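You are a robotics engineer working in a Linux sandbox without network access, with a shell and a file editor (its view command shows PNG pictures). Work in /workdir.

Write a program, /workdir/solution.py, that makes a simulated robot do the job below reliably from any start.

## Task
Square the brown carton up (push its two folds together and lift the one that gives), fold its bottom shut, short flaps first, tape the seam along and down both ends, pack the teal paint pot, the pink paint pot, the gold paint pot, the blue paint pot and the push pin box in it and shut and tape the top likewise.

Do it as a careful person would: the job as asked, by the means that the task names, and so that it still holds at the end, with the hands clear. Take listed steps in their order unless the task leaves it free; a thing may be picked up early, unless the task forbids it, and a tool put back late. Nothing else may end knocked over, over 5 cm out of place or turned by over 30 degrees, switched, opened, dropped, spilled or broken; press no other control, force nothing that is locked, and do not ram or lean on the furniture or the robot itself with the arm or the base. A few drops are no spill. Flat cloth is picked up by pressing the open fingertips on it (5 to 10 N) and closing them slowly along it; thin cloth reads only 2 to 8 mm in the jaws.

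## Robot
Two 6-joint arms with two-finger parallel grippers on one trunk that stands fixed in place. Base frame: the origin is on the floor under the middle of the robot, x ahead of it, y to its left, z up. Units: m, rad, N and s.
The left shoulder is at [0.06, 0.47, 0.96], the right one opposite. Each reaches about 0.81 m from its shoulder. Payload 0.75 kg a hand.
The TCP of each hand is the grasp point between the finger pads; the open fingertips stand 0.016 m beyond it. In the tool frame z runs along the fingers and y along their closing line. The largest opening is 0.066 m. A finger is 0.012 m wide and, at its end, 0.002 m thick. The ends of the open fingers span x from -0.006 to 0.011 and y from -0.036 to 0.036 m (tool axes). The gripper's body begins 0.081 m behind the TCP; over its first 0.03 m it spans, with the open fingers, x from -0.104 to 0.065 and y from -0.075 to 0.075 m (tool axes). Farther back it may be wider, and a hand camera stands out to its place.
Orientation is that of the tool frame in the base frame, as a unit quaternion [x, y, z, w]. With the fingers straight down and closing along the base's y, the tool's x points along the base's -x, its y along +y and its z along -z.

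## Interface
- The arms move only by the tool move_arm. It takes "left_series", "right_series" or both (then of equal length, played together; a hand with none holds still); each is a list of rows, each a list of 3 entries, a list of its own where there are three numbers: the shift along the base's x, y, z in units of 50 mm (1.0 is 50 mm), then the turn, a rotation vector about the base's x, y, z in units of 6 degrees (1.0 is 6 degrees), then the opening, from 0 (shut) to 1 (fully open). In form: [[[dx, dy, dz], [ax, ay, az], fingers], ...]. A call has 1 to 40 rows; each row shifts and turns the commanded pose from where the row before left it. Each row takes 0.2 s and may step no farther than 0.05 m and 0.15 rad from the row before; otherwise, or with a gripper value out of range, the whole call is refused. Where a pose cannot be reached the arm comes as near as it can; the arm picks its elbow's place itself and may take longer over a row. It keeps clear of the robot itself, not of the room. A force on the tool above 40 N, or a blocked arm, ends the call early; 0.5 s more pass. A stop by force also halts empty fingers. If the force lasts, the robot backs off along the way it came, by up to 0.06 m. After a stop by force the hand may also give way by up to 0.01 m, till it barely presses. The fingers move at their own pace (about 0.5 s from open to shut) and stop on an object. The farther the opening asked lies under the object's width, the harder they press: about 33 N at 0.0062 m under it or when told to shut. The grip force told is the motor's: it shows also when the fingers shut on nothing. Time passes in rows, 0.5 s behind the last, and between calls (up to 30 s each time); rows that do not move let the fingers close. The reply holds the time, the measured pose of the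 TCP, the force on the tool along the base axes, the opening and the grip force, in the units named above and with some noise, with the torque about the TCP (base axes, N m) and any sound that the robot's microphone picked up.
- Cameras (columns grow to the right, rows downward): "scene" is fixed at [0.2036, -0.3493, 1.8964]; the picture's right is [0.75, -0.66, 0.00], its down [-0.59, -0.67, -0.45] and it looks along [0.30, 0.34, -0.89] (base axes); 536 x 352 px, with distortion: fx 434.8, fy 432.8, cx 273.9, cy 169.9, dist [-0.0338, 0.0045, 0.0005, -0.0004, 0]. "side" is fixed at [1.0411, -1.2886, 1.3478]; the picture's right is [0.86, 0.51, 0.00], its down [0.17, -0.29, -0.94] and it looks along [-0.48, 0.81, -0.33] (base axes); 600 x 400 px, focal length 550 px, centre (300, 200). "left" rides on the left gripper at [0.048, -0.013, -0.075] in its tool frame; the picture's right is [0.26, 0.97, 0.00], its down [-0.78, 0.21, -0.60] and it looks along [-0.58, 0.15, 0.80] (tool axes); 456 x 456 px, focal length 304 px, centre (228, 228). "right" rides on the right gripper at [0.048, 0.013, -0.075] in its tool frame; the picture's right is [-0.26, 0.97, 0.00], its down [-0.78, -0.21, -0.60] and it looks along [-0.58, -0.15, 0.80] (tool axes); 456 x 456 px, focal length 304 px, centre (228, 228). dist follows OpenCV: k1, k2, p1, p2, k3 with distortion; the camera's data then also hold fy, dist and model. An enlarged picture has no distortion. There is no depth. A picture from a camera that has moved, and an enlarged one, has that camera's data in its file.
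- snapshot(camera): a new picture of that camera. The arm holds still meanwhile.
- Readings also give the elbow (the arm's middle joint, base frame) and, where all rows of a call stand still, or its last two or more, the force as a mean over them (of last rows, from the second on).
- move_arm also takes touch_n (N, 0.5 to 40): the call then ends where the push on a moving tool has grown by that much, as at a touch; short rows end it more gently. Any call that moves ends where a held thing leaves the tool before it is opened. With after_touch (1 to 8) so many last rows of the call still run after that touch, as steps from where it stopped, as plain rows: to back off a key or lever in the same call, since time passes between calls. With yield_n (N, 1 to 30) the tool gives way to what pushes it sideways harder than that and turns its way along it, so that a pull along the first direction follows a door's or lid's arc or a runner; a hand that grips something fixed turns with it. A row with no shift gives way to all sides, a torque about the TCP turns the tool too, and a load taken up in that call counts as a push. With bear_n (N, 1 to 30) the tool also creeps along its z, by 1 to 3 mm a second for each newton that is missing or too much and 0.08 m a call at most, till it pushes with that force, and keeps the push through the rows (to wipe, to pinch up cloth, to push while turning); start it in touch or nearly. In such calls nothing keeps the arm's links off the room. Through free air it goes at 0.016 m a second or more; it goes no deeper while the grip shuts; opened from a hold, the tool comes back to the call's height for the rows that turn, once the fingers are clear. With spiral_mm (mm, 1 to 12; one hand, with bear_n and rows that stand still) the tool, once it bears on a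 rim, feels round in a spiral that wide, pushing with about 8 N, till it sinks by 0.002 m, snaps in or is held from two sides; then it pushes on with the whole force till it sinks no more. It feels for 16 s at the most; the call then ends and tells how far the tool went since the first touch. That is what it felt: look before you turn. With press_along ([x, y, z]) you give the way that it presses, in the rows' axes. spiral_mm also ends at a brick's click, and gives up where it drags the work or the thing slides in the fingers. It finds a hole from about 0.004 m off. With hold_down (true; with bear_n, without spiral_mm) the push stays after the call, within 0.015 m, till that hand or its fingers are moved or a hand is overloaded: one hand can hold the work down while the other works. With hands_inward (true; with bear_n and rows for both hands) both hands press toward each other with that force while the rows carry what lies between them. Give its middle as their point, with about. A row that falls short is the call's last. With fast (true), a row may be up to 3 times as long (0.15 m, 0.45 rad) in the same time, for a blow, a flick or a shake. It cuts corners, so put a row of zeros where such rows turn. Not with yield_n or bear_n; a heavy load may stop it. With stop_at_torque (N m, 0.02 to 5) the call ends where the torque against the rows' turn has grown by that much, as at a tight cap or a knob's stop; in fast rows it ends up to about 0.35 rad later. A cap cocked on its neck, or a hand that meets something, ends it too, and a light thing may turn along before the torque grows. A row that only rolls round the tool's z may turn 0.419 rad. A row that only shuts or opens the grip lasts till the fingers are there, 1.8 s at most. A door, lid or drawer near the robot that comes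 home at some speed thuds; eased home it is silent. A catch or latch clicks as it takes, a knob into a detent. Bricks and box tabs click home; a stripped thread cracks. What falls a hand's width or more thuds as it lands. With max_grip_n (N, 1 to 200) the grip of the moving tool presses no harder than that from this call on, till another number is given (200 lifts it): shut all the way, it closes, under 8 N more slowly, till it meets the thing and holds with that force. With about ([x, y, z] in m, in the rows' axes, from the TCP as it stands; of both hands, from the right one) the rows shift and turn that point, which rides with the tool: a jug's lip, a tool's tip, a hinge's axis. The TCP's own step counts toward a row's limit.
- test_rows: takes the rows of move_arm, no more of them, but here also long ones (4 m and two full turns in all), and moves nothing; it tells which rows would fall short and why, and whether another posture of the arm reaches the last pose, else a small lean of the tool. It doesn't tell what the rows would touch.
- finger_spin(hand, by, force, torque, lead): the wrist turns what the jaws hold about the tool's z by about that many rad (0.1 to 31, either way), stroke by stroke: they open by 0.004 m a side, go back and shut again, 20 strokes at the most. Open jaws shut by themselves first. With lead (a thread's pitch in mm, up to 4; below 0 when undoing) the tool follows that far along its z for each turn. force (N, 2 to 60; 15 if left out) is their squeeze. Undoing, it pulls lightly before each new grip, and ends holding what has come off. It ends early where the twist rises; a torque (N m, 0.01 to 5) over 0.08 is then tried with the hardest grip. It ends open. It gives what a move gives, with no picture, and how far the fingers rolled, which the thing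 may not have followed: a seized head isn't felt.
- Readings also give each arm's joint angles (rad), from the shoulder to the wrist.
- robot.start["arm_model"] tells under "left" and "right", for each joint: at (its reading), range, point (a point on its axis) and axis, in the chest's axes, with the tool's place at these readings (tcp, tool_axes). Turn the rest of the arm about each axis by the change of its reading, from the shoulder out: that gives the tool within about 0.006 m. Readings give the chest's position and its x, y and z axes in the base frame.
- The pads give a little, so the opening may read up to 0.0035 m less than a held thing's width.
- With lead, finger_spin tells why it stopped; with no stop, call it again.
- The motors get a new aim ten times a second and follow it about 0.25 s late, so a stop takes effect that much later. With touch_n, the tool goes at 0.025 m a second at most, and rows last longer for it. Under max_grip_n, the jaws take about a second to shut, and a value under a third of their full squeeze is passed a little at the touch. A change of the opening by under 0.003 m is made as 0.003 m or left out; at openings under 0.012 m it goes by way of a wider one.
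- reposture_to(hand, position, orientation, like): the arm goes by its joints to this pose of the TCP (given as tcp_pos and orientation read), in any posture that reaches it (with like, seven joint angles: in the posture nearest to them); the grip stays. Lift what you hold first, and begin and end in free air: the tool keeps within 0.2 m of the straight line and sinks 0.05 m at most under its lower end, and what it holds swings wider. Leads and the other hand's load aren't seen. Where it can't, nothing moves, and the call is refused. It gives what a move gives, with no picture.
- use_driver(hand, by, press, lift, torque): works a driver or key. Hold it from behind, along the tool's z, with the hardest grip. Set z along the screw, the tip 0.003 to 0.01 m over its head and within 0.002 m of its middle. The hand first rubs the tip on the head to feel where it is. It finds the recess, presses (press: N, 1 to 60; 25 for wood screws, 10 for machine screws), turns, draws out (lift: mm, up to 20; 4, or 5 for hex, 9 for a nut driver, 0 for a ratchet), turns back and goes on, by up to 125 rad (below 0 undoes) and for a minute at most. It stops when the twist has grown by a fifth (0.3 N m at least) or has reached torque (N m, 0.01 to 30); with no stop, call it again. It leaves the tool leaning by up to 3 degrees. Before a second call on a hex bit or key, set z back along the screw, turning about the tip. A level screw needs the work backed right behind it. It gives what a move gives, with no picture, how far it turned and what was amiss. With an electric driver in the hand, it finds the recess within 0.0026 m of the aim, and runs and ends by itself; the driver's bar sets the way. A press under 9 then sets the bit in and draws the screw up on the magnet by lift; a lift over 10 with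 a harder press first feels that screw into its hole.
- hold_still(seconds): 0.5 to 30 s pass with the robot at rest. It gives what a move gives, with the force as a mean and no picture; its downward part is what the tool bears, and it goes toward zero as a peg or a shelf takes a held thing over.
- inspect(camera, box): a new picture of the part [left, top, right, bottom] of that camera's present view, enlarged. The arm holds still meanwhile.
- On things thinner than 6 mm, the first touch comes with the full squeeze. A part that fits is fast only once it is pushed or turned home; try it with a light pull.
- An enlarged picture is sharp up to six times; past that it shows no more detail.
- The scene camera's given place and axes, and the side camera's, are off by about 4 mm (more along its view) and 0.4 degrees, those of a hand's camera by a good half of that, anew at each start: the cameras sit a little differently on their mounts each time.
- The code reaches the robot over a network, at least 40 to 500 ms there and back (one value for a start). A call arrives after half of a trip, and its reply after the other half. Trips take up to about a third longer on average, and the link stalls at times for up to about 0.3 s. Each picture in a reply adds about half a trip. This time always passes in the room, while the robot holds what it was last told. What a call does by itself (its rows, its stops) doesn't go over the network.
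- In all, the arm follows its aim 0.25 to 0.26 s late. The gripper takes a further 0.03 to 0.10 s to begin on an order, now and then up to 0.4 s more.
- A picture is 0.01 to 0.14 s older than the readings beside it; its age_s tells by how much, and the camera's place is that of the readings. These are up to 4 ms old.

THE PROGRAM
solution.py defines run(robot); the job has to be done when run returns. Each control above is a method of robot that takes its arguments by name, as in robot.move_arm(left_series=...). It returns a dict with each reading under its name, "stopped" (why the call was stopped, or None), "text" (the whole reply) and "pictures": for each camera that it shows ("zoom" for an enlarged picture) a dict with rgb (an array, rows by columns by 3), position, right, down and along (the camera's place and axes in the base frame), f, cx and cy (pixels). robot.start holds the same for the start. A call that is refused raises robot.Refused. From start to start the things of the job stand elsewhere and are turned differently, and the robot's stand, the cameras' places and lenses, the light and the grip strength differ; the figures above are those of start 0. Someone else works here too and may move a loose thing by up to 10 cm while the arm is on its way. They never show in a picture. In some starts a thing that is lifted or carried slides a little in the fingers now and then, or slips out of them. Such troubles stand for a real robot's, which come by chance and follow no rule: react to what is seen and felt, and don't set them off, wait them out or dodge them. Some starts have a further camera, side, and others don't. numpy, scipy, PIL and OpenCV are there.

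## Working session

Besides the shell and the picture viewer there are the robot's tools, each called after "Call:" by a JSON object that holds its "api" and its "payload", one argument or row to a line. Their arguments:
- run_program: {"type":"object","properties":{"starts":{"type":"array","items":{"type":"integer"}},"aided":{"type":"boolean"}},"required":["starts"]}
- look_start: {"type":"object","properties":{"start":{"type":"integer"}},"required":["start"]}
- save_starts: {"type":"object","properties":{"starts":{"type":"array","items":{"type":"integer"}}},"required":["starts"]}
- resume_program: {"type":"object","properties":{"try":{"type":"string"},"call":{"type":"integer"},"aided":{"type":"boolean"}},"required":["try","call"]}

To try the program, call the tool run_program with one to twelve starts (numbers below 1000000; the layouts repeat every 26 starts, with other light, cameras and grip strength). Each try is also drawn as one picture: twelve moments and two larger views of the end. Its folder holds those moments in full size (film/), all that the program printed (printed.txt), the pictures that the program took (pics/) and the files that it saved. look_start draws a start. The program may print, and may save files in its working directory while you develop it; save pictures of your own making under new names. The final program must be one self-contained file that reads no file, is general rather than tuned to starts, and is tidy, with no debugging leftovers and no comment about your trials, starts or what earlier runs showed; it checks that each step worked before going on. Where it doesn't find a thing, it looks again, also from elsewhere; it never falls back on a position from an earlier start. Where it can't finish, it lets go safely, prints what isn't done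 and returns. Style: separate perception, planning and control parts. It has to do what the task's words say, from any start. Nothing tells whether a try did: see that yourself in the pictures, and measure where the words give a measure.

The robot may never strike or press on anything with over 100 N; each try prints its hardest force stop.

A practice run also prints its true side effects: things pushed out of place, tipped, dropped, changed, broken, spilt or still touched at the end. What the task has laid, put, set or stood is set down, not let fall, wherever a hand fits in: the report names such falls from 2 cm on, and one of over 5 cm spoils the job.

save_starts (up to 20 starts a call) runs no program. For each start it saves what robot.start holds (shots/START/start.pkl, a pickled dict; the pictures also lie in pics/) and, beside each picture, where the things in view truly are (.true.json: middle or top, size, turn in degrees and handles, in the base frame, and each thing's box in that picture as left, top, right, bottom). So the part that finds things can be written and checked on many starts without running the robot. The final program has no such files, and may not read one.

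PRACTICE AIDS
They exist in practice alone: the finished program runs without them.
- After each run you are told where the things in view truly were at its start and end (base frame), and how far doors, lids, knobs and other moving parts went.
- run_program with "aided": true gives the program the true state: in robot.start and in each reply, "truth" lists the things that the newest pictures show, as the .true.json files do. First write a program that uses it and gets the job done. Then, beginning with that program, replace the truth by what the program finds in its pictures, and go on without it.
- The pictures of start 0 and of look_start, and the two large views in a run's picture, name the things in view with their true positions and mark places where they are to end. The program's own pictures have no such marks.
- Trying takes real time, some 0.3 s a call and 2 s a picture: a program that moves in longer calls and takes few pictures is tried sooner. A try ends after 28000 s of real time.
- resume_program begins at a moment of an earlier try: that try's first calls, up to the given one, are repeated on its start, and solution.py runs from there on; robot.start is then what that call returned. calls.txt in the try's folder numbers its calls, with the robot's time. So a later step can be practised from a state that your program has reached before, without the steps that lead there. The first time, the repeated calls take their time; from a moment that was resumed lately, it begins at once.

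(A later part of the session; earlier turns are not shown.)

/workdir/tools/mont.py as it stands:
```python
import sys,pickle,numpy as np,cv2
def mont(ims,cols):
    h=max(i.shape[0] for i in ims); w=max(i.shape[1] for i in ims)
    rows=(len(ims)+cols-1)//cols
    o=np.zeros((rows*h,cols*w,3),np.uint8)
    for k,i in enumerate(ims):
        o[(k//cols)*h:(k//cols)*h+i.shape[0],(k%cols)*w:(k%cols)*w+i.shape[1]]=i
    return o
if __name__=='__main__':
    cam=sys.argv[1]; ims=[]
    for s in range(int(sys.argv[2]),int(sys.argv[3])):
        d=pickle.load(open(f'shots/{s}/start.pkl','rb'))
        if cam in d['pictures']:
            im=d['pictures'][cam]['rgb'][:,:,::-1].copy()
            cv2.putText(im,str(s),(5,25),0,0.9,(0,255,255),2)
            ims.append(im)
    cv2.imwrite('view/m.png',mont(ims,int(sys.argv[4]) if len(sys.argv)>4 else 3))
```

```bash
cd /workdir; ls; ls src dev tools; wc -l src/*; cat src/a_geometry.py src/b_things.py
```

```text
__pycache__
dev
old
pics
runs
shots
solution.py
src
start0
tools
view
dev:
c1.py
e1.py
e10.py
e11.py
e12.py
e13.py
e14.py
e15.py
e16.py
e17.py
e18.py
e19.py
e2.py
e20.py
e21.py
e22.py
e23.py
e24.py
e25.py
e26.py
e27.py
e28.py
e29.py
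e3.py
e30.py
e31.py
e32.py
e33.py
e34.py
e35.py
e36.py
e4.py
e5.py
e6.py
e7.py
e8.py
e9.py
lib0.py
t1.py
t2.py

src:
a_geometry.py
b_things.py
c_vision.py
e_planning.py
g_control.py

tools:
b.sh
cal1.py
cal2.py
cal3.py
cal4.py
cal5.py
cal6.py
dim1.py
dim2.py
dry.py
dv.py
f.sh
j1.py
layouts.py
mont.py
pack1.py
r.sh
rect.py
search1.py
stiff.py
z.py
  251 src/a_geometry.py
   58 src/b_things.py
  179 src/c_vision.py
  111 src/e_planning.py
  177 src/g_control.py
  776 total
import itertools
import math
from math import radians as rad

import cv2
import numpy as np
from scipy.spatial.transform import Rotation

# ======================================================================================
# Geometry
# ======================================================================================

EX, EY, UP = np.eye(3)
HANDS = ("left", "right")


class Trouble(Exception):
    """A step did not work, or cannot be done."""


def vec(*numbers):
    return np.array(numbers, float)


def unit(v):
    return np.asarray(v, float) / np.linalg.norm(v)


def level(v):
    """The horizontal part of a vector."""
    return vec(v[0], v[1], 0.0)


def wrap(angle):
    return (angle + np.pi) % (2 * np.pi) - np.pi


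def turn(rotvec):
    """Rotation matrix of a rotation vector."""
    return cv2.Rodrigues(np.asarray(rotvec, float))[0]


def rotvec_of(matrix):
    return Rotation.from_matrix(matrix).as_rotvec()


def turn_about(axis, angles):
    """Rotation matrices about the x, y or z axis (0, 1, 2) for an array of angles."""
    angles = np.asarray(angles, float)
    i, j = (axis + 1) % 3, (axis + 2) % 3
    out = np.zeros(angles.shape + (3, 3))
    out[..., axis, axis] = 1
    out[..., i, i] = out[..., j, j] = np.cos(angles)
    out[..., j, i] = np.sin(angles)
    out[..., i, j] = -np.sin(angles)
    return out


def tool_axes(fingers, closing):
    """Tool orientation with the fingers along one way, closing as nearly as can be along another."""
    z = unit(fingers)
    y = unit(closing - z * (closing @ z))
    return np.column_stack([np.cross(y, z), y, z])


class Pose:
    """A position p and an orientation R. `a @ b` chains poses, `a(points)` maps points."""

    def __init__(self, p=(0, 0, 0), R=np.eye(3)):
        self.p, self.R = np.array(p, float), np.array(R, float)

    @staticmethod
    def on_level(x, y, z, yaw):
        return Pose((x, y, z), turn_about(2, yaw))

    @property
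    def yaw(self):
        return math.atan2(self.R[1, 0], self.R[0, 0])

    def __matmul__(self, other):
        return Pose(self(other.p), self.R @ other.R)

    def __call__(self, points):
        return np.asarray(points, float) @ self.R.T + self.p

    def inverse(self):
        return Pose(-self.R.T @ self.p, self.R.T)

    def shifted(self, by):
        return Pose(self.p + by, self.R)

    def turned(self, rotvec, about=None):
        about = self.p if about is None else about
        R = turn(rotvec)
        return Pose(about + R @ (self.p - about), R @ self.R)

    def gap_to(self, other):
        """The shift and the rotation vector that lead from this pose to the other, as six numbers."""
        return np.r_[other.p - self.p, rotvec_of(other.R @ self.R.T)]

    def moved(self, gap):
        return Pose(self.p + gap[:3], turn(gap[3:]) @ self.R)


class Box:
    """A cuboid, or the drum round its z axis: the pose of its middle, its half sizes and its colour's name."""

    def __init__(self, name, pose, half, colour=None, drum=False):
        self.name, self.pose, self.half, self.colour, self.drum = name, pose, np.array(half, float), colour, drum

    @staticmethod
    def between(name, frame, low, high, colour=None, drum=False):
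        low, high = np.array(low, float), np.array(high, float)
        return Box(name, Pose(frame((low + high) / 2), frame.R), np.abs(high - low) / 2, colour, drum)


class Boxes:
    """Many cuboids, for distances and lines of sight."""

    def __init__(self, boxes):
        self.list = list(boxes)
        self.p = np.array([b.pose.p for b in self.list]).reshape(-1, 3)
        self.R = np.array([b.pose.R for b in self.list]).reshape(-1, 3, 3)
        self.half = np.array([b.half for b in self.list]).reshape(-1, 3)
        self.drum = np.array([b.drum for b in self.list], bool)

    def local(self, points):
        """The points in each box's own frame: (..., boxes, 3)."""
        flat = points.reshape(-1, 3) @ self.R.transpose(1, 0, 2).reshape(3, -1)
        return flat.reshape(points.shape[:-1] + (-1, 3)) - np.einsum("bi,bij->bj", self.p, self.R)

    def distance(self, points):
        """Signed distance from each point to each box: (..., boxes)."""
        over = np.abs(self.local(points))
        over[..., self.drum, 0] = np.hypot(over[..., self.drum, 0], over[..., self.drum, 1])
        over[..., self.drum, 1] = -1
        over -= self.half
        outside = np.maximum(over, 0)
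        return np.sqrt(np.einsum("...i,...i", outside, outside)) + np.minimum(over.max(-1), 0)

    def pierced(self, eye, points):
        """Where each line from the eye through a point enters each box, as a share of the way (inf: nowhere)."""
        start = self.local(eye)
        way = self.local(points) - start
        way[np.abs(way) < 1e-9] = 1e-9
        a, b = (-self.half - start) / way, (self.half - start) / way
        enter, leave = np.minimum(a, b), np.maximum(a, b)
        from_axis, flat = start[self.drum, :2], way[..., self.drum, :2]
        middle = -(from_axis * flat).sum(-1) / (flat ** 2).sum(-1)
        spare = self.half[self.drum, 0] ** 2 - ((from_axis + middle[..., None] * flat) ** 2).sum(-1)
        chord = np.sqrt(np.maximum(spare, 0) / (flat ** 2).sum(-1))
        enter[..., self.drum, :2], leave[..., self.drum, :2] = (middle - chord)[..., None], (middle + chord)[..., None]
        enter, leave = enter.max(-1), leave.min(-1)
        return np.where((enter < leave) & (leave > 0), enter, np.inf)


# ======================================================================================
# The robot's build
# ======================================================================================

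SHOULDER = {"left": vec(0.06, 0.47, 0.96), "right": vec(0.06, -0.47, 0.96)}
UPPER_ARM, FOREARM, HAND_LENGTH = vec(0.06, 0, 0.30), 0.30, 0.20
JOINT_AXES = (2, 1, 1, 2, 1, 2)
SAFE_LOW, SAFE_HIGH = vec(-2.0, -1.5, 0.42, -3.0, 0.25, -3.02), vec(2.0, 1.17, 2.75, 3.0, 2.15, 3.02)
FULL_OPENING = 0.066
FINGERTIP = 0.015
DECK = Box.between("deck", Pose(), (-0.35, -0.8, 0.75), (0.18, 0.8, 0.833))


def finger_balls(opening):
    """Balls (x, y, z, radius) in the tool frame that fill the two fingers."""
    balls = []
    for depth in (0.003, 0.012, 0.024, 0.038, 0.054, 0.070, 0.086):
        radius = min(max(0.002, 0.001 + 0.21 * depth), 0.015)
        across = min(0.006 + 0.34 * depth, 0.030) - radius
        for side, x in itertools.product((-1, 1), (-across, 0, across)):
            balls.append((x + 0.002, side * (opening / 2 + radius * 0.8), FINGERTIP - depth, radius))
    return np.array(balls)


FINGER_BALLS = len(finger_balls(0))
PALM_BALLS = np.array(
    [(x, y, -0.093, 0.016) for x in (-0.022, 0.016) for y in np.linspace(-0.062, 0.062, 6)]
    + [(0, 0, -0.128, 0.038), (0, 0, -0.165, 0.036), (0, 0, -0.2, 0.04), (0.048, 0, -0.087, 0.02)]
    + [(-0.088, y, z, 0.026) for y in (-0.007, 0.007) for z in (-0.114, -0.128)] + [(-0.05, 0, -0.14, 0.024)])
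FOREARM_BALLS = np.array([(0, 0, 0.05 * (i + 1), r) for i, r in enumerate((0.05, 0.035, 0.035, 0.046, 0.048))])
UPPER_ARM_BALLS = np.array([(0, 0, z, 0.045) for z in (0.08, 0.15, 0.22, 0.29)] + [(0.06, 0, 0.3, 0.065)])
NO_LOAD = np.zeros((0, 4))


def joint_margin(q):
    """How far the joints keep inside their range, and from the stretched arm and the straight wrist."""
    return np.minimum(q - SAFE_LOW, SAFE_HIGH - q).min(-1)


class Linkage:
    """One arm's geometry. `error` holds how far its joints' zeros (6), its shoulder (3) and its camera (6) are off."""

    DOUBT = np.r_[0.012, 0.008, 0.008, 0.04, 0.025, 0.04, [0.004] * 3, [0.0025] * 3, [0.004] * 3]

    def __init__(self, hand, error=np.zeros(15)):
        self.zero, self.shoulder, self.camera_error = error[:6], SHOULDER[hand] + error[6:9], error[9:]

    def chain(self, q):
        """For joint readings (..., 6): the orientation behind each joint, and the elbow, the wrist and the TCP."""
        q = q + self.zero
        frames = list(itertools.accumulate((turn_about(a, q[..., i]) for i, a in enumerate(JOINT_AXES)), np.matmul))
        elbow = self.shoulder + frames[1] @ UPPER_ARM
        wrist = elbow + frames[2][..., 2] * FOREARM
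        return frames, elbow, wrist, wrist + frames[5][..., 2] * HAND_LENGTH

    def pose(self, q):
        frames, _, _, tcp = self.chain(q)
        return Pose(tcp, frames[5])

    def joints(self, poses):
        """Joint readings (n, 6) for poses, elbow up and wrist bent the usual way; NaN where out of reach."""
        R = np.array([pose.R for pose in poses])
        x, y, z = (np.array([pose.p for pose in poses]) - R[..., 2] * HAND_LENGTH - self.shoulder).T
        upper, crank = math.hypot(UPPER_ARM[0], UPPER_ARM[2]), math.atan2(UPPER_ARM[0], UPPER_ARM[2])
        cosine = (x * x + y * y + z * z - upper ** 2 - FOREARM ** 2) / (2 * upper * FOREARM)
        bend = np.arccos(np.where(np.abs(cosine) <= 1, cosine, np.nan))
        waist = np.arctan2(y, x)
        lift = np.arctan2(np.hypot(x, y), z) - np.arctan2(FOREARM * np.sin(bend), upper + FOREARM * cosine)
        M = np.swapaxes(turn_about(2, waist) @ turn_about(1, lift + bend), -1, -2) @ R
        return wrap(np.column_stack([waist, lift - crank, bend + crank, np.arctan2(M[:, 1, 2], M[:, 0, 2]),
                                     np.arccos(np.clip(M[:, 2, 2], -1, 1)), np.arctan2(M[:, 2, 1], -M[:, 2, 0])]) - self.zero)

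    def track(self, poses):
        """Joint readings along a row of poses, or None where the arm cannot follow it in one sweep."""
        q = self.joints(poses)
        return q if joint_margin(q).min() >= 0 and np.abs(np.diff(q, axis=0)).max(initial=0) < 2.5 else None

    def balls(self, q, opening, load=NO_LOAD):
        """Middles (..., n, 3) and radii (n) of balls that fill the fingers, a load, the palm and the arm, in order."""
        frames, elbow, _, tcp = self.chain(q)
        parts = [(np.vstack([finger_balls(opening), load, PALM_BALLS]), frames[5], tcp),
                 (FOREARM_BALLS, frames[2], elbow), (UPPER_ARM_BALLS, frames[1], self.shoulder)]
        middles = [balls[:, :3] @ np.swapaxes(R, -1, -2) + origin[..., None, :] for balls, R, origin in parts]
        return np.concatenate(middles, -2), np.concatenate([balls[:, 3] for balls, _, _ in parts])

    def sag(self, q, weight):
        """How far the soft joints give under the arm's own weight and a load of that many newtons."""
        frames, elbow, wrist, tcp = self.chain(q)
        weights = ((1, 7.8, 0.7 * elbow + 0.3 * self.shoulder), (2, 7.2, 0.37 * elbow + 0.63 * wrist),
                   (4, 6.4, 0.55 * wrist + 0.45 * tcp), (4, weight, tcp))
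        torques = np.zeros(np.shape(q))
        for last, newtons, place in weights:
            for i, pivot in enumerate((self.shoulder, self.shoulder, elbow, wrist, wrist)[:last + 1]):
                torques[..., i] += (frames[i][..., JOINT_AXES[i]] * np.cross(place - pivot, -UP * newtons)).sum(-1)
        return torques * (0, 0.0029, 0.0029, 0.017, 0.009, 0)


# ======================================================================================
# The things of the job
# ======================================================================================

BOARD = 0.0034                      # thickness of the card
HALF_LENGTH, HALF_WIDTH = 0.105, 0.075
LONG_HINGE, SHORT_HINGE = 0.048, 0.044
FLAP, SLOT = 0.076, 0.003
WALLS = ("front", "right", "back", "left")
LONG_WALLS, SHORT_WALLS = ("front", "back"), ("left", "right")
BOTTOM, TOP = 1, -1


class Carton:
    """Four walls and eight flaps. Its frame lies in its middle, x along the long walls, z from top to bottom.

    `corner` is the angle between the front and the left wall; a flap's angle is 0 in line with its wall
    and a right angle when shut. Flaps are named (wall, end), the end being BOTTOM or TOP.
    """

    def __init__(self, pose, corner, flaps=None):
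        self.pose, self.corner = pose, corner
        self.flaps = dict(flaps or {(wall, end): 0.0 for wall in WALLS for end in (-1, 1)})

    def changed(self, pose=None, corner=None, flaps=None):
        return Carton(pose or self.pose, self.corner if corner is None else corner, {**self.flaps, **(flaps or {})})

    def wall_frame(self, wall):
        """In the middle of a wall's inner face: x along it, y inward, z toward the bottom."""
        slant = vec(math.cos(self.corner), math.sin(self.corner), 0)
        middle, heading = {"front": (-slant * HALF_WIDTH, 0), "back": (slant * HALF_WIDTH, np.pi),
                           "right": (EX * HALF_LENGTH, self.corner),
                           "left": (-EX * HALF_LENGTH, self.corner + np.pi)}[wall]
        return self.pose @ Pose.on_level(*middle, heading)

    def flap_frame(self, wall, end, angle=None):
        """In the middle of a flap's hinge: x along the hinge, y toward its inner face, `end` * z along the flap."""
        angle = self.flaps[wall, end] if angle is None else angle
        hinge = LONG_HINGE if wall in LONG_WALLS else SHORT_HINGE
        return self.wall_frame(wall) @ Pose((0, -BOARD / 2, end * hinge), turn_about(0, -end * angle))

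    def boxes(self):
        out = []
        for wall in WALLS:
            half, hinge = (HALF_LENGTH, LONG_HINGE) if wall in LONG_WALLS else (HALF_WIDTH, SHORT_HINGE)
            out.append(Box.between(wall, self.wall_frame(wall), (-half, -BOARD, -hinge), (half, 0, hinge), "card"))
            for end in (-1, 1):
                out.append(Box.between((wall, end), self.flap_frame(wall, end), (SLOT - half, -BOARD / 2, 0),
                                       (half - SLOT, BOARD / 2, end * FLAP), "card"))
        return out


def flat_carton(x, y, yaw, table, corner=rad(2)):
    """The carton lying on its front wall, whose middle is at x, y; yaw is the way from its left to its right fold."""
    front = Pose.on_level(x, y, table + BOARD, yaw) @ Pose(R=turn_about(0, np.pi / 2))
    return Carton(front @ Pose(vec(math.cos(corner), math.sin(corner), 0) * HALF_WIDTH), corner)
```

```bash
cd /workdir; cat src/c_vision.py src/e_planning.py
```

```text
# ======================================================================================
# Perception: pictures, and fitting models to their edges
# ======================================================================================

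COLOURS = {  # hue, how far the hue may stray, least and most saturation, least brightness
    "card": (33, 14, 0.24, 0.85, 0.10), "tape": (27, 8, 0.60, 1.0, 0.15), "red": (2, 12, 0.45, 1.0, 0.18),
    "teal": (180, 16, 0.45, 1.0, 0.25), "pink": (333, 18, 0.38, 1.0, 0.30), "gold": (40, 9, 0.50, 1.0, 0.35),
    "blue": (216, 11, 0.50, 1.0, 0.25), "purple": (268, 22, 0.35, 1.0, 0.15), "table": (210, 25, 0.07, 0.48, 0.20)}


def likeness(rgb, colour):
    """How much pixels (RGB, 0 to 1) look like a named colour, from 0 to 1."""
    hue, stray, palest, deepest, darkest = COLOURS[colour]
    hsv = cv2.cvtColor(np.float32(rgb).reshape(-1, 1, 3), cv2.COLOR_RGB2HSV).reshape(rgb.shape)
    off = np.abs((hsv[..., 0] - hue + 180) % 360 - 180)
    margins = ((stray - off) / 6, (hsv[..., 1] - palest) / 0.08, (deepest - hsv[..., 1]) / 0.08 + (deepest == 1),
               (hsv[..., 2] - darkest) / 0.05)
    return np.clip(np.minimum.reduce(margins) + 0.5, 0, 1)


class View:
    """A picture with its camera (x right, y down, z ahead), and the balls of the robot that hide parts of it."""

    def __init__(self, picture, pose, hiding=(np.zeros((0, 3)), np.zeros(0))):
        self.rgb = cv2.GaussianBlur(np.float32(picture["rgb"]) / 255, (0, 0), 0.8)
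        self.pose, self.hiding = pose, hiding
        self.focal, self.centre = picture["f"], vec(picture["cx"], picture["cy"]) - 0.5
        self.size = vec(*self.rgb.shape[1::-1])

    def project(self, points, pose=None):
        """Pixel places and depths."""
        local = (pose or self.pose).inverse()(points)
        return self.centre + self.focal * local[..., :2] / np.maximum(local[..., 2:], 1e-4), local[..., 2]

    def rays(self, pixels, pose=None):
        flat = (np.asarray(pixels, float) - self.centre) / self.focal
        return np.concatenate([flat, np.ones_like(flat[..., :1])], -1) @ (pose or self.pose).R.T

    def at_height(self, pixels, z):
        rays = self.rays(pixels)
        return self.pose.p + rays * (z - self.pose.p[2]) / rays[..., 2:]

    def colours_at(self, pixels):
        grid = np.float32(pixels).reshape(-1, pixels.shape[-2], 2)
        found = cv2.remap(self.rgb, grid, None, cv2.INTER_LINEAR, borderMode=cv2.BORDER_REPLICATE)
        return found.reshape(pixels.shape[:-1] + (3,))

    def shows(self, points, pose=None, border=3):
        """Which points lie in the picture and are not hidden by the robot."""
        pixels, depth = self.project(points, pose)
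        seen = (depth > 0.02) & np.all((pixels > border) & (pixels < self.size - 1 - border), -1)
        way, balls = self.rays(pixels) * depth[..., None], self.hiding[0] - self.pose.p
        length = np.linalg.norm(way, axis=-1, keepdims=True)
        along = (way / length) @ balls.T
        aside = (balls ** 2).sum(-1) - along ** 2
        return seen & ~np.any((along > 0) & (along < length) & (aside < self.hiding[1] ** 2), -1)


def prism_edges(corners):
    """The edges of a prism of half height 1 over a polygon: their ends and the normals of the faces beside them."""
    following = np.roll(corners, -1, 0)
    sides = np.c_[following[:, 1] - corners[:, 1], corners[:, 0] - following[:, 0], np.zeros(len(corners))]
    edges = []
    for a, b, side, before in zip(corners, following, sides, np.roll(sides, 1, 0)):
        edges += [((*a, z), (*b, z), side, UP * z) for z in (-1, 1)] + [((*a, -1), (*a, 1), side, before)]
    return np.array(edges, float).transpose(1, 0, 2)


CUBOID_EDGES = prism_edges(np.array([(1, 1), (-1, 1), (-1, -1), (1, -1)]))
DRUM_EDGES = prism_edges(np.array([(math.cos(a), math.sin(a)) for a in np.arange(32) * np.pi / 16]))


class Outline:
    """Points on the visible outlines of coloured boxes, each with the way out of its box in the picture."""

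    def __init__(self, view, camera, boxes, spacing=9.0):
        found = [self.of_box(view, camera, box, spacing) + (i,) for i, box in enumerate(boxes.list) if box.colour]
        local, along = (np.vstack([f[k] for f in found]) for k in (0, 1))
        index = np.concatenate([np.full(len(f[0]), f[2]) for f in found])
        points = np.einsum("nij,nj->ni", boxes.R[index], local) + boxes.p[index]
        outward = np.cross(along, points - camera.p)
        outward *= np.sign(np.einsum("ni,ni->n", outward, points - boxes.p[index]))[:, None]
        normal = (outward @ camera.R)[:, :2]
        normal /= np.linalg.norm(normal, axis=1, keepdims=True) + 1e-12
        pixels, depth = view.project(points, camera)
        hidden = boxes.pierced(camera.p, points)
        hidden[np.arange(len(index)), index] = np.inf
        keep = view.shows(points, camera) & ((1 - hidden.min(1)) * depth < 0.001)
        beyond = boxes.pierced(camera.p, camera.p + view.rays(pixels + 2.5 * normal, camera) * depth[:, None])
        behind, step = beyond.argmin(1), (beyond.min(1) - 1) * depth
        colours = np.array([box.colour or "" for box in boxes.list])
        inner = np.isfinite(step) & (colours[behind] == colours[index])
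        faces = np.einsum("bij,bj->bi", boxes.R, np.eye(3)[boxes.half.argmin(1)])
        flush = np.abs(np.einsum("ni,ni->n", faces[behind], faces[index])) > 0.9
        keep &= ~(inner & flush & (step < 0.012))
        self.local, self.index, self.normal, self.inner = local[keep], index[keep], normal[keep], inner[keep]
        self.pixels, self.depth, self.colour = pixels[keep], depth[keep], colours[index[keep]]

    @staticmethod
    def of_box(view, camera, box, spacing):
        a, b, one, other = DRUM_EDGES if box.drum else CUBOID_EDGES
        eye = box.pose.inverse()(camera.p) / box.half
        rim = (((eye - a) * one).sum(1) > 0) != (((eye - a) * other).sum(1) > 0)
        a, b = a[rim] * box.half, b[rim] * box.half
        step = max(spacing * np.linalg.norm(box.pose.p - camera.p) / view.focal, 0.003)
        counts = np.maximum(np.round(np.linalg.norm(b - a, axis=1) / step).astype(int), int(box.drum))
        edge = np.repeat(np.arange(len(a)), counts)
        share = (np.arange(len(edge)) - np.repeat(np.cumsum(counts) - counts, counts) + 0.5) / counts[edge]
        return a[edge] + (b - a)[edge] * share[:, None], (b - a)[edge] @ box.pose.R.T

    def points(self, boxes):
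        return np.einsum("nij,nj->ni", boxes.R[self.index], self.local) + boxes.p[self.index]

    def search(self, view, reach):
        """The likeliest edge within `reach` pixels of each point: how far outward it lies, and how clear it is."""
        offsets = np.arange(-math.ceil(reach.max()) - 4, math.ceil(reach.max()) + 5)
        along = self.normal[:, ::-1] * (-1, 1)
        line = self.pixels[:, None] + offsets[:, None] * self.normal[:, None]
        profile = sum(view.colours_at(line + k * along[:, None]) for k in (-2, 0, 2)) / 3
        like = np.zeros(profile.shape[:2])
        for colour in set(self.colour):
            like[self.colour == colour] = likeness(profile[self.colour == colour], colour)
        change = np.linalg.norm(profile[:, 2:] - profile[:, :-2], axis=-1)[:, 2:-2]
        inside, outside = like[:, :-6], like[:, 6:]
        brightness = profile.max(-1)
        fits = np.where(self.inner[:, None], inside * outside, inside * (1 - outside) * (brightness[:, 6:] > 0.13))
        clear = fits * np.minimum(change / (0.25 * brightness[:, 3:-3] + 0.02), 1 + change)
        offsets = offsets[3:-3]
        inside_picture = np.all((line[:, 3:-3] > 3) & (line[:, 3:-3] < view.size - 4), -1)
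        peak = (change[:, 1:-1] >= change[:, :-2]) & (change[:, 1:-1] > change[:, 2:]) & inside_picture[:, 1:-1]
        near = np.exp(-(offsets[1:-1] / reach[:, None]) ** 2) * (np.abs(offsets[1:-1]) <= reach[:, None])
        score = peak * clear[:, 1:-1] * near
        rows, best = np.arange(len(score)), score.argmax(1) + 1
        low, top, high = (change[rows, best + k] for k in (-1, 0, 1))
        shift = np.clip(0.5 * (high - low) / (2 * top - low - high + 1e-9), -0.5, 0.5)
        return offsets[best] + shift, np.minimum(clear[rows, best], 1) * (score.max(1) > 0.05)


class Fit:
    """The numbers of a model that make its outline lie on the edges in some views.

    `model(x)` gives the boxes and the pose of each view's camera; `spread` tells how far each number may be off.
    """

    def __init__(self, views, model, guess, spread, rounds=7):
        guess, spread = np.array(guess, float), np.array(spread, float)
        self.x, doubt = guess.copy(), np.diag(spread ** 2)
        for _ in range(rounds):
            slopes, offsets, clear, widths, inner = self.measure(views, model, spread, doubt)
            self.seen = len(offsets)
            step = np.zeros(len(guess))
            for narrowing in (1.0, 0.6, 0.35, 0.2, 0.12, 0.0):
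                scale = np.maximum(widths * narrowing, 0.8)
                weight = clear * np.where(inner, 0.3, 1) / (1 + ((offsets - slopes @ step) / scale) ** 2) ** 2 / scale ** 2
                self.knowledge = slopes.T @ (slopes * weight[:, None]) / 6
                step = np.linalg.solve(self.knowledge + np.diag(spread ** -2.0),
                                       slopes.T @ (weight * offsets) / 6 + (guess - self.x) / spread ** 2)
            self.x += step
            self.doubt = np.linalg.inv(self.knowledge + np.diag(spread ** -2.0))
            doubt = doubt * 0.3 + self.doubt
        close = (np.abs(offsets - slopes @ step) < 2) & (clear > 0.15)
        self.matched = int(close.sum())
        self.share = float(close[~inner].sum() / max((~inner).sum(), 1))

    def measure(self, views, model, spread, doubt):
        boxes, cameras = model(self.x)
        nudged = [model(self.x + nudge) for nudge in np.diag(spread * 1e-3)]
        columns = [(np.zeros((0, len(spread))), np.zeros(0), np.zeros(0), np.zeros(0), np.zeros(0, bool))]
        for k, view in enumerate(views):
            outline = Outline(view, cameras[k], boxes)
            if not len(outline.index):
                continue
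            moved = np.array([view.project(outline.points(b), c[k])[0] - outline.pixels for b, c in nudged])
            slopes = np.einsum("pni,ni->np", moved, outline.normal) / (spread * 1e-3)
            widths = np.clip(np.sqrt(np.einsum("np,pq,nq->n", slopes, doubt, slopes)), 1.5, 35)
            columns.append((slopes, *outline.search(view, 2 * widths + 1), widths, outline.inner))
        return (np.concatenate(column) for column in zip(*columns))


# ======================================================================================
# Planning: where an arm may go
# ======================================================================================

def between(start, end, step=0.02, step_angle=0.1):
    """Poses on the straight way from one pose (left out) to another."""
    gap = start.gap_to(end)
    count = max(1, math.ceil(max(np.linalg.norm(gap[:3]) / step, np.linalg.norm(gap[3:]) / step_angle) - 1e-6))
    return [start.moved(gap * (i + 1) / count) for i in range(count)]


def through(poses, step=0.02, step_angle=0.1):
    """Poses on the straight ways through a row of poses."""
    return [poses[0]] + [p for a, b in zip(poses, poses[1:]) for p in between(a, b, step, step_angle)]


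def ball_gap(one, other):
    """The least distance between two sets of balls (middles, radii); the middles may have leading axes."""
    squares = ((one[0] ** 2).sum(-1)[..., :, None] + (other[0] ** 2).sum(-1)[..., None, :]
               - 2 * one[0] @ np.swapaxes(other[0], -1, -2))
    return (np.sqrt(np.maximum(squares, 0)) - one[1][:, None] - other[1]).min((-1, -2))


class Room:
    """What one arm, with its opening and its load, has to keep clear of.

    The fingers and the load may meet the boxes whose names are in `touching`.
    """

    def __init__(self, linkage, opening, boxes, other_arm=None, load=NO_LOAD, touching=()):
        self.linkage, self.opening, self.load, self.other_arm = linkage, opening, load, other_arm
        self.boxes = Boxes(boxes)
        self.touched = np.array([box.name in touching for box in self.boxes.list], bool)

    def balls(self, q):
        return self.linkage.balls(q, self.opening, self.load)

    def clearance(self, q):
        """The least gap at each set of joint readings."""
        middles, radii = self.balls(q)
        gaps = self.boxes.distance(middles) - radii[:, None]
        gaps[..., :FINGER_BALLS + len(self.load), self.touched] = np.inf
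        least = gaps.min((-1, -2))
        hand, upper = FINGER_BALLS + len(self.load) + len(PALM_BALLS), len(UPPER_ARM_BALLS)
        least = np.minimum(least, ball_gap((middles[..., :hand, :], radii[:hand]), (middles[..., -upper:, :], radii[-upper:])))
        if self.other_arm is not None:
            least = np.minimum(least, ball_gap((middles, radii), self.other_arm) - 0.005)
        return least


class Route:
    """A search for a clear way between two sets of joint angles."""

    WEIGHT = vec(1.0, 1.0, 0.8, 0.45, 0.45, 0.3)

    def __init__(self, room, start, goal, margin=0.035):
        self.room, self.start, self.goal, self.margin = room, start, goal, margin
        self.ends = [(q, float(room.clearance(q)) - 0.002) for q in (start, goal)]
        self.random = np.random.default_rng(0)

    def span(self, a, b):
        return np.linalg.norm((a - b) * self.WEIGHT, axis=-1)

    def is_clear(self, a, b):
        """Near the two ends less than the full margin will do, as they may lie close to things."""
        q = np.linspace(a, b, int(self.span(a, b) / 0.035) + 2)
        needed = np.minimum.reduce([np.full(len(q), self.margin)] + [gap + 0.06 * self.span(q, end) for end, gap in self.ends])
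        return all(np.all(self.room.clearance(q[k::3]) >= needed[k::3]) for k in range(min(3, len(q))))

    def find(self):
        if self.is_clear(self.start, self.goal):
            return [self.start, self.goal]
        trees = [[(self.start, None)], [(self.goal, None)]]
        low = np.maximum(np.minimum(self.start, self.goal) - 0.7, SAFE_LOW)
        high = np.minimum(np.maximum(self.start, self.goal) + 0.7, SAFE_HIGH)
        for attempt in range(1500):
            growing, waiting = trees[attempt % 2], trees[1 - attempt % 2]
            if not self.grow(growing, self.random.uniform(low, high), self.random.uniform(0.08, 0.5)):
                continue
            if self.grow(waiting, growing[-1][0], np.inf):
                return self.shortened(self.branch(trees[0])[::-1] + self.branch(trees[1])[1:])
        raise Trouble("no clear way for the arm")

    def grow(self, tree, toward, longest):
        spans = self.span(np.array([q for q, _ in tree]), toward)
        near = int(spans.argmin())
        q = tree[near][0] + (toward - tree[near][0]) * min(1, longest / max(spans[near], 1e-9))
        clear = self.is_clear(tree[near][0], q)
        if clear:
            tree.append((q, near))
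        return clear

    @staticmethod
    def branch(tree):
        out, at = [], len(tree) - 1
        while at is not None:
            out.append(tree[at][0])
            at = tree[at][1]
        return out

    def shortened(self, way):
        for _ in range(2):
            way = [way[0]] + [q for a, b in zip(way, way[1:]) for q in np.linspace(a, b, 4)[1:]]
            short, at = [way[0]], 0
            while at < len(way) - 1:
                at = next((k for k in range(len(way) - 1, at + 1, -1) if self.is_clear(way[at], way[k])), at + 1)
                short.append(way[at])
            way = short[::-1]
        return way
```

```bash
cd /workdir; cat src/g_control.py dev/t2.py tools/dv.py
```

```text
# ======================================================================================
# Control: moving the arms and taking pictures
# ======================================================================================

FRICTION = vec(0.0052, 0.0108, 0.0075, 0.0022, 0.0017, 0.006)     # how far each joint trails its command
ROW_SHIFT, ROW_TURN = 0.05, rad(6)


class Blocked(Trouble):
    """A move ended early."""


def camera_pose(picture):
    return Pose(picture["position"], np.column_stack([picture["right"], picture["down"], picture["along"]]))


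class Arm:
    """One arm: its readings, what it was last told, and how to tell it so that it gets where it should."""

    def __init__(self, hand, start):
        self.hand = hand
        self.nominal = self.linkage = Linkage(hand)
        self.read(start)
        self.mount = self.reading.inverse() @ camera_pose(start["pictures"][hand])
        self.opening, self.load, self.weight = min(self.width, FULL_OPENING), NO_LOAD, 0.0
        self.rest()

    def read(self, reply):
        side, angles = -1 if self.hand == "left" else 1, reply[self.hand + "_joint angles"]
        self.q = vec(side * angles[0], angles[1], angles[3], side * angles[4], angles[5], side * angles[6])
        self.reading = Pose(reply[self.hand + "_tcp_pos"], Rotation.from_quat(reply[self.hand + "_orientation"]).as_matrix())
        self.width, self.force = reply[self.hand + "_width"], vec(*reply[self.hand + "_wrist_force"])

    def rest(self):
        """After a stop the robot aims at where the tool is."""
        self.aim, self.goal, self.heading, self.bias = self.reading, self.q, np.zeros(6), np.zeros(6)

    @property
    def pose(self):
        return self.linkage.pose(self.q)

    @property
    def target(self):
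        return self.linkage.pose(self.goal)

    @property
    def balls(self):
        return self.linkage.balls(self.q, self.width, self.load)

    def aims_for(self, track, pressing):
        """The poses to command along a joint track, allowing for the joints' sag and, in free air, their friction."""
        aims = []
        for q in track:
            if not pressing:
                self.heading = np.clip(self.heading + (q - self.goal) / 0.003, -1, 1)
            self.goal = q
            told = q - self.nominal.sag(q, self.weight) + FRICTION * self.heading + self.bias
            aims.append(self.nominal.pose(told))
        return aims

    def rows_for(self, aims):
        rows = []
        for aim in aims:
            gap, self.aim = self.aim.gap_to(aim), aim
            rows.append([(gap[:3] / ROW_SHIFT).tolist(), (gap[3:] / ROW_TURN).tolist(), self.opening / FULL_OPENING])
        return rows


class Rig:
    """The robot's two arms and its cameras."""

    def __init__(self, robot):
        self.robot, self.sounds = robot, []
        self.arms = {hand: Arm(hand, robot.start) for hand in HANDS}
        self.left, self.right = (self.arms[hand] for hand in HANDS)
        self.scene, self.scene_error = robot.start["pictures"]["scene"], np.zeros(6)

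    def other(self, arm):
        return self.left if arm is self.right else self.right

    def call(self, name, **arguments):
        try:
            reply = getattr(self.robot, name)(**arguments)
        except self.robot.Refused as refusal:
            raise Trouble(f"{name} was refused: {refusal}")
        for arm in self.arms.values():
            if arm.hand + "_tcp_pos" in reply:
                arm.read(reply)
        self.sounds += [line for line in reply["text"].splitlines() if line.startswith("heard")]
        return reply

    def anchor(self, arm):
        """Makes the robot's aim known again, by sending the arm to where it is."""
        pose = arm.reading
        self.call("reposture_to", hand=arm.hand, position=pose.p.tolist(), orientation=Rotation.from_matrix(pose.R).as_quat().tolist())
        arm.rest()
        arm.aim = pose

    def play(self, tracks, pressing=False, **options):
        """Plays joint tracks of equal length, one for each arm that moves."""
        aims = {arm: [arm.aim] + arm.aims_for(track, pressing) for arm, track in tracks.items()}
        rows = {arm: [] for arm in aims}
        for i in range(1, len(next(iter(aims.values())))):
            gaps = {arm: poses[i - 1].gap_to(poses[i]) for arm, poses in aims.items()}
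            parts = max(len(between(poses[i - 1], poses[i], 0.048, 0.145)) for poses in aims.values())
            for arm, poses in aims.items():
                rows[arm] += arm.rows_for([poses[i - 1].moved(gaps[arm] * (k + 1) / parts) for k in range(parts)])
        for first in range(0, len(next(iter(rows.values()))), 40):
            reply = self.call("move_arm", **{arm.hand + "_series": r[first:first + 40] for arm, r in rows.items()}, **options)
            short = [f"{key}: {value}" for key, value in reply.items() if "out of reach" in key]
            if reply["stopped"] or short:
                for arm in self.arms.values():
                    arm.rest()
                raise Blocked(reply["stopped"] or short[0])

    def follow(self, ways, step=0.02, step_angle=0.1, **options):
        """Moves arms together on straight ways through their poses, of which each has equally many."""
        ways = {arm: [arm.target] + list(poses) for arm, poses in ways.items()}
        fine = {arm: [] for arm in ways}
        for i in range(1, len(next(iter(ways.values())))):
            parts = max(len(between(poses[i - 1], poses[i], step, step_angle)) for poses in ways.values())
            for arm, poses in ways.items():
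                gap = poses[i - 1].gap_to(poses[i])
                fine[arm] += [poses[i - 1].moved(gap * (k + 1) / parts) for k in range(parts)]
        tracks = {arm: arm.linkage.joints(poses) for arm, poses in fine.items()}
        for arm, track in tracks.items():
            if not (joint_margin(track).min() > -0.035 and np.abs(np.diff([arm.goal, *track], axis=0)).max() < 2.5):
                raise Trouble(f"the {arm.hand} arm cannot follow that way")
        self.play(tracks, **options)

    def shift(self, arm, by, step=0.02, **options):
        self.follow({arm: [arm.target.shifted(by)]}, step, **options)

    def settle(self, *arms, within=0.0015):
        """Corrects arms in free air until they are where they were sent."""
        for _ in range(3):
            gaps = {arm: arm.pose.gap_to(arm.target) * (1, 1, 1, 0.1, 0.1, 0.1) for arm in arms}
            off = [arm for arm in arms if np.abs(gaps[arm]).max() > within]
            if not off:
                return
            for arm in off:
                error = arm.goal - arm.q
                arm.bias = np.clip(arm.bias + error * (error * arm.heading > 0), -0.03, 0.03)
                arm.heading = np.where(np.abs(error) > 0.002, np.sign(error), arm.heading)
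            self.play({arm: [arm.goal] for arm in off})

    def grip(self, openings, force=200):
        """Opens or shuts grippers where they stand."""
        for arm, opening in openings.items():
            arm.opening = opening
        self.play({arm: [arm.goal] * 2 for arm in openings}, max_grip_n=force)

    def wait(self, seconds):
        self.call("hold_still", seconds=seconds)

    def hiding(self):
        return tuple(np.concatenate(part) for part in zip(*(arm.linkage.balls(arm.q, arm.width) for arm in self.arms.values())))

    def hand_view(self, arm):
        picture = self.call("snapshot", camera=arm.hand)["pictures"][arm.hand]
        middles, radii = self.hiding()
        pose = arm.pose @ arm.mount.moved(arm.linkage.camera_error)
        apart = np.linalg.norm(middles - pose.p, axis=1) > radii + 0.012
        return View(picture, pose, (middles[apart], radii[apart]))

    def scene_view(self, middle=None, radius=0.0):
        """The scene camera's whole picture, or an enlarged part round a point."""
        whole = View(self.scene, camera_pose(self.scene).moved(self.scene_error))
        low, high = np.zeros(2), whole.size
        if middle is not None:
            pixel, depth = whole.project(middle)
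            reach = max(radius * whole.focal / depth, 30)
            low, high = np.clip(pixel - reach, 0, whole.size - 40), np.clip(pixel + reach, 40, whole.size)
        picture = self.call("inspect", camera="scene", box=[int(v) for v in (*low, *high)])["pictures"]["zoom"]
        return View(picture, camera_pose(picture).moved(self.scene_error), self.hiding())
import pickle,builtins
def run(robot):
    rig=Rig(robot); D=[]; rng=np.random.default_rng(0)
    boxes=[DECK,Box.between('table',Pose(),(.2,-.7,.6),(.9,.7,.86)),Box.between('leaf',Pose(),(.62,-.2,.7),(.9,.35,1.02))]
    def rec(a,tag): D.append((a.hand,tag,a.goal.copy(),a.q.copy(),a.heading.copy(),a.nominal.joints([a.aim])[0],a.force.copy()))
    def go(a,g):
        way=Route(Room(a.linkage,.066,boxes,rig.other(a).balls),a.goal,g).find()
        tr=[p+(q-p)*(1-np.cos(t))/2 for p,q in zip(way,way[1:]) for t in np.linspace(0,np.pi,int(np.abs(p-q).max()/.07)+4)[1:]]
        rig.play({a:tr}); rec(a,'travel')
    for a in rig.arms.values(): rig.anchor(a)
    park={a:a.linkage.joints([Pose((.3,.62*s,1.05),tool_axes(-UP,EY))])[0] for a,s in ((rig.left,1),(rig.right,-1))}
    for a in park: go(a,park[a])
    for a,s in ((rig.left,1),(rig.right,-1)):
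        n=0
        while n<14:
            T=Pose((rng.uniform(.3,.5),s*rng.uniform(-.05,.3),rng.uniform(.92,1.0)),tool_axes(-UP+level(rng.normal(size=3))*.7,rng.normal(size=3)))
            q=a.linkage.track([T])
            if q is None or joint_margin(q[0])<.25 or Room(a.linkage,.066,boxes).clearance(q[0])<.05: continue
            go(a,q[0]); n+=1
            for k in range(3):
                d=rng.normal(size=3)*.015
                if a.linkage.track([a.target.shifted(d)]) is not None: rig.shift(a,d,.01); rec(a,'small')
            rig.wait(.5); rec(a,'wait')
        go(a,park[a])
    pickle.dump(D,open('D.pkl','wb'))
"""helpers for offline work with the sources"""
import sys,pickle,json,glob,time,os
sys.path.insert(0,'/workdir/tools')
from mont import mont
for f in sorted(glob.glob('/workdir/src/*.py')): exec(compile(open(f).read(),f,'exec'))
np.set_printoptions(precision=3,suppress=True,linewidth=200)
campose=camera_pose
def truths(s):
    T={}
    for f in glob.glob(f'/workdir/shots/{s}/pics/*.true.json'):
        for t in json.load(open(f))['things']: T[t['name']]=t
    return T
def drawfit(view,cam,boxes,im=None,gain=1.2):
    im=np.clip(view.rgb[...,::-1]*255*gain,0,255).astype('uint8').copy() if im is None else im
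    o=Outline(view,cam,boxes)
    if len(o.index):
        off,cl=o.search(view,np.full(len(o.index),4.))
        for p,i,d,c in zip(o.pixels,o.inner,off,cl):
            cv2.circle(im,tuple(int(round(v*8)) for v in p),10,((255,128,0) if i else (0,255,0)) if abs(d)<2 and c>.15 else (0,0,255),-1,cv2.LINE_AA,3)
    return im
```

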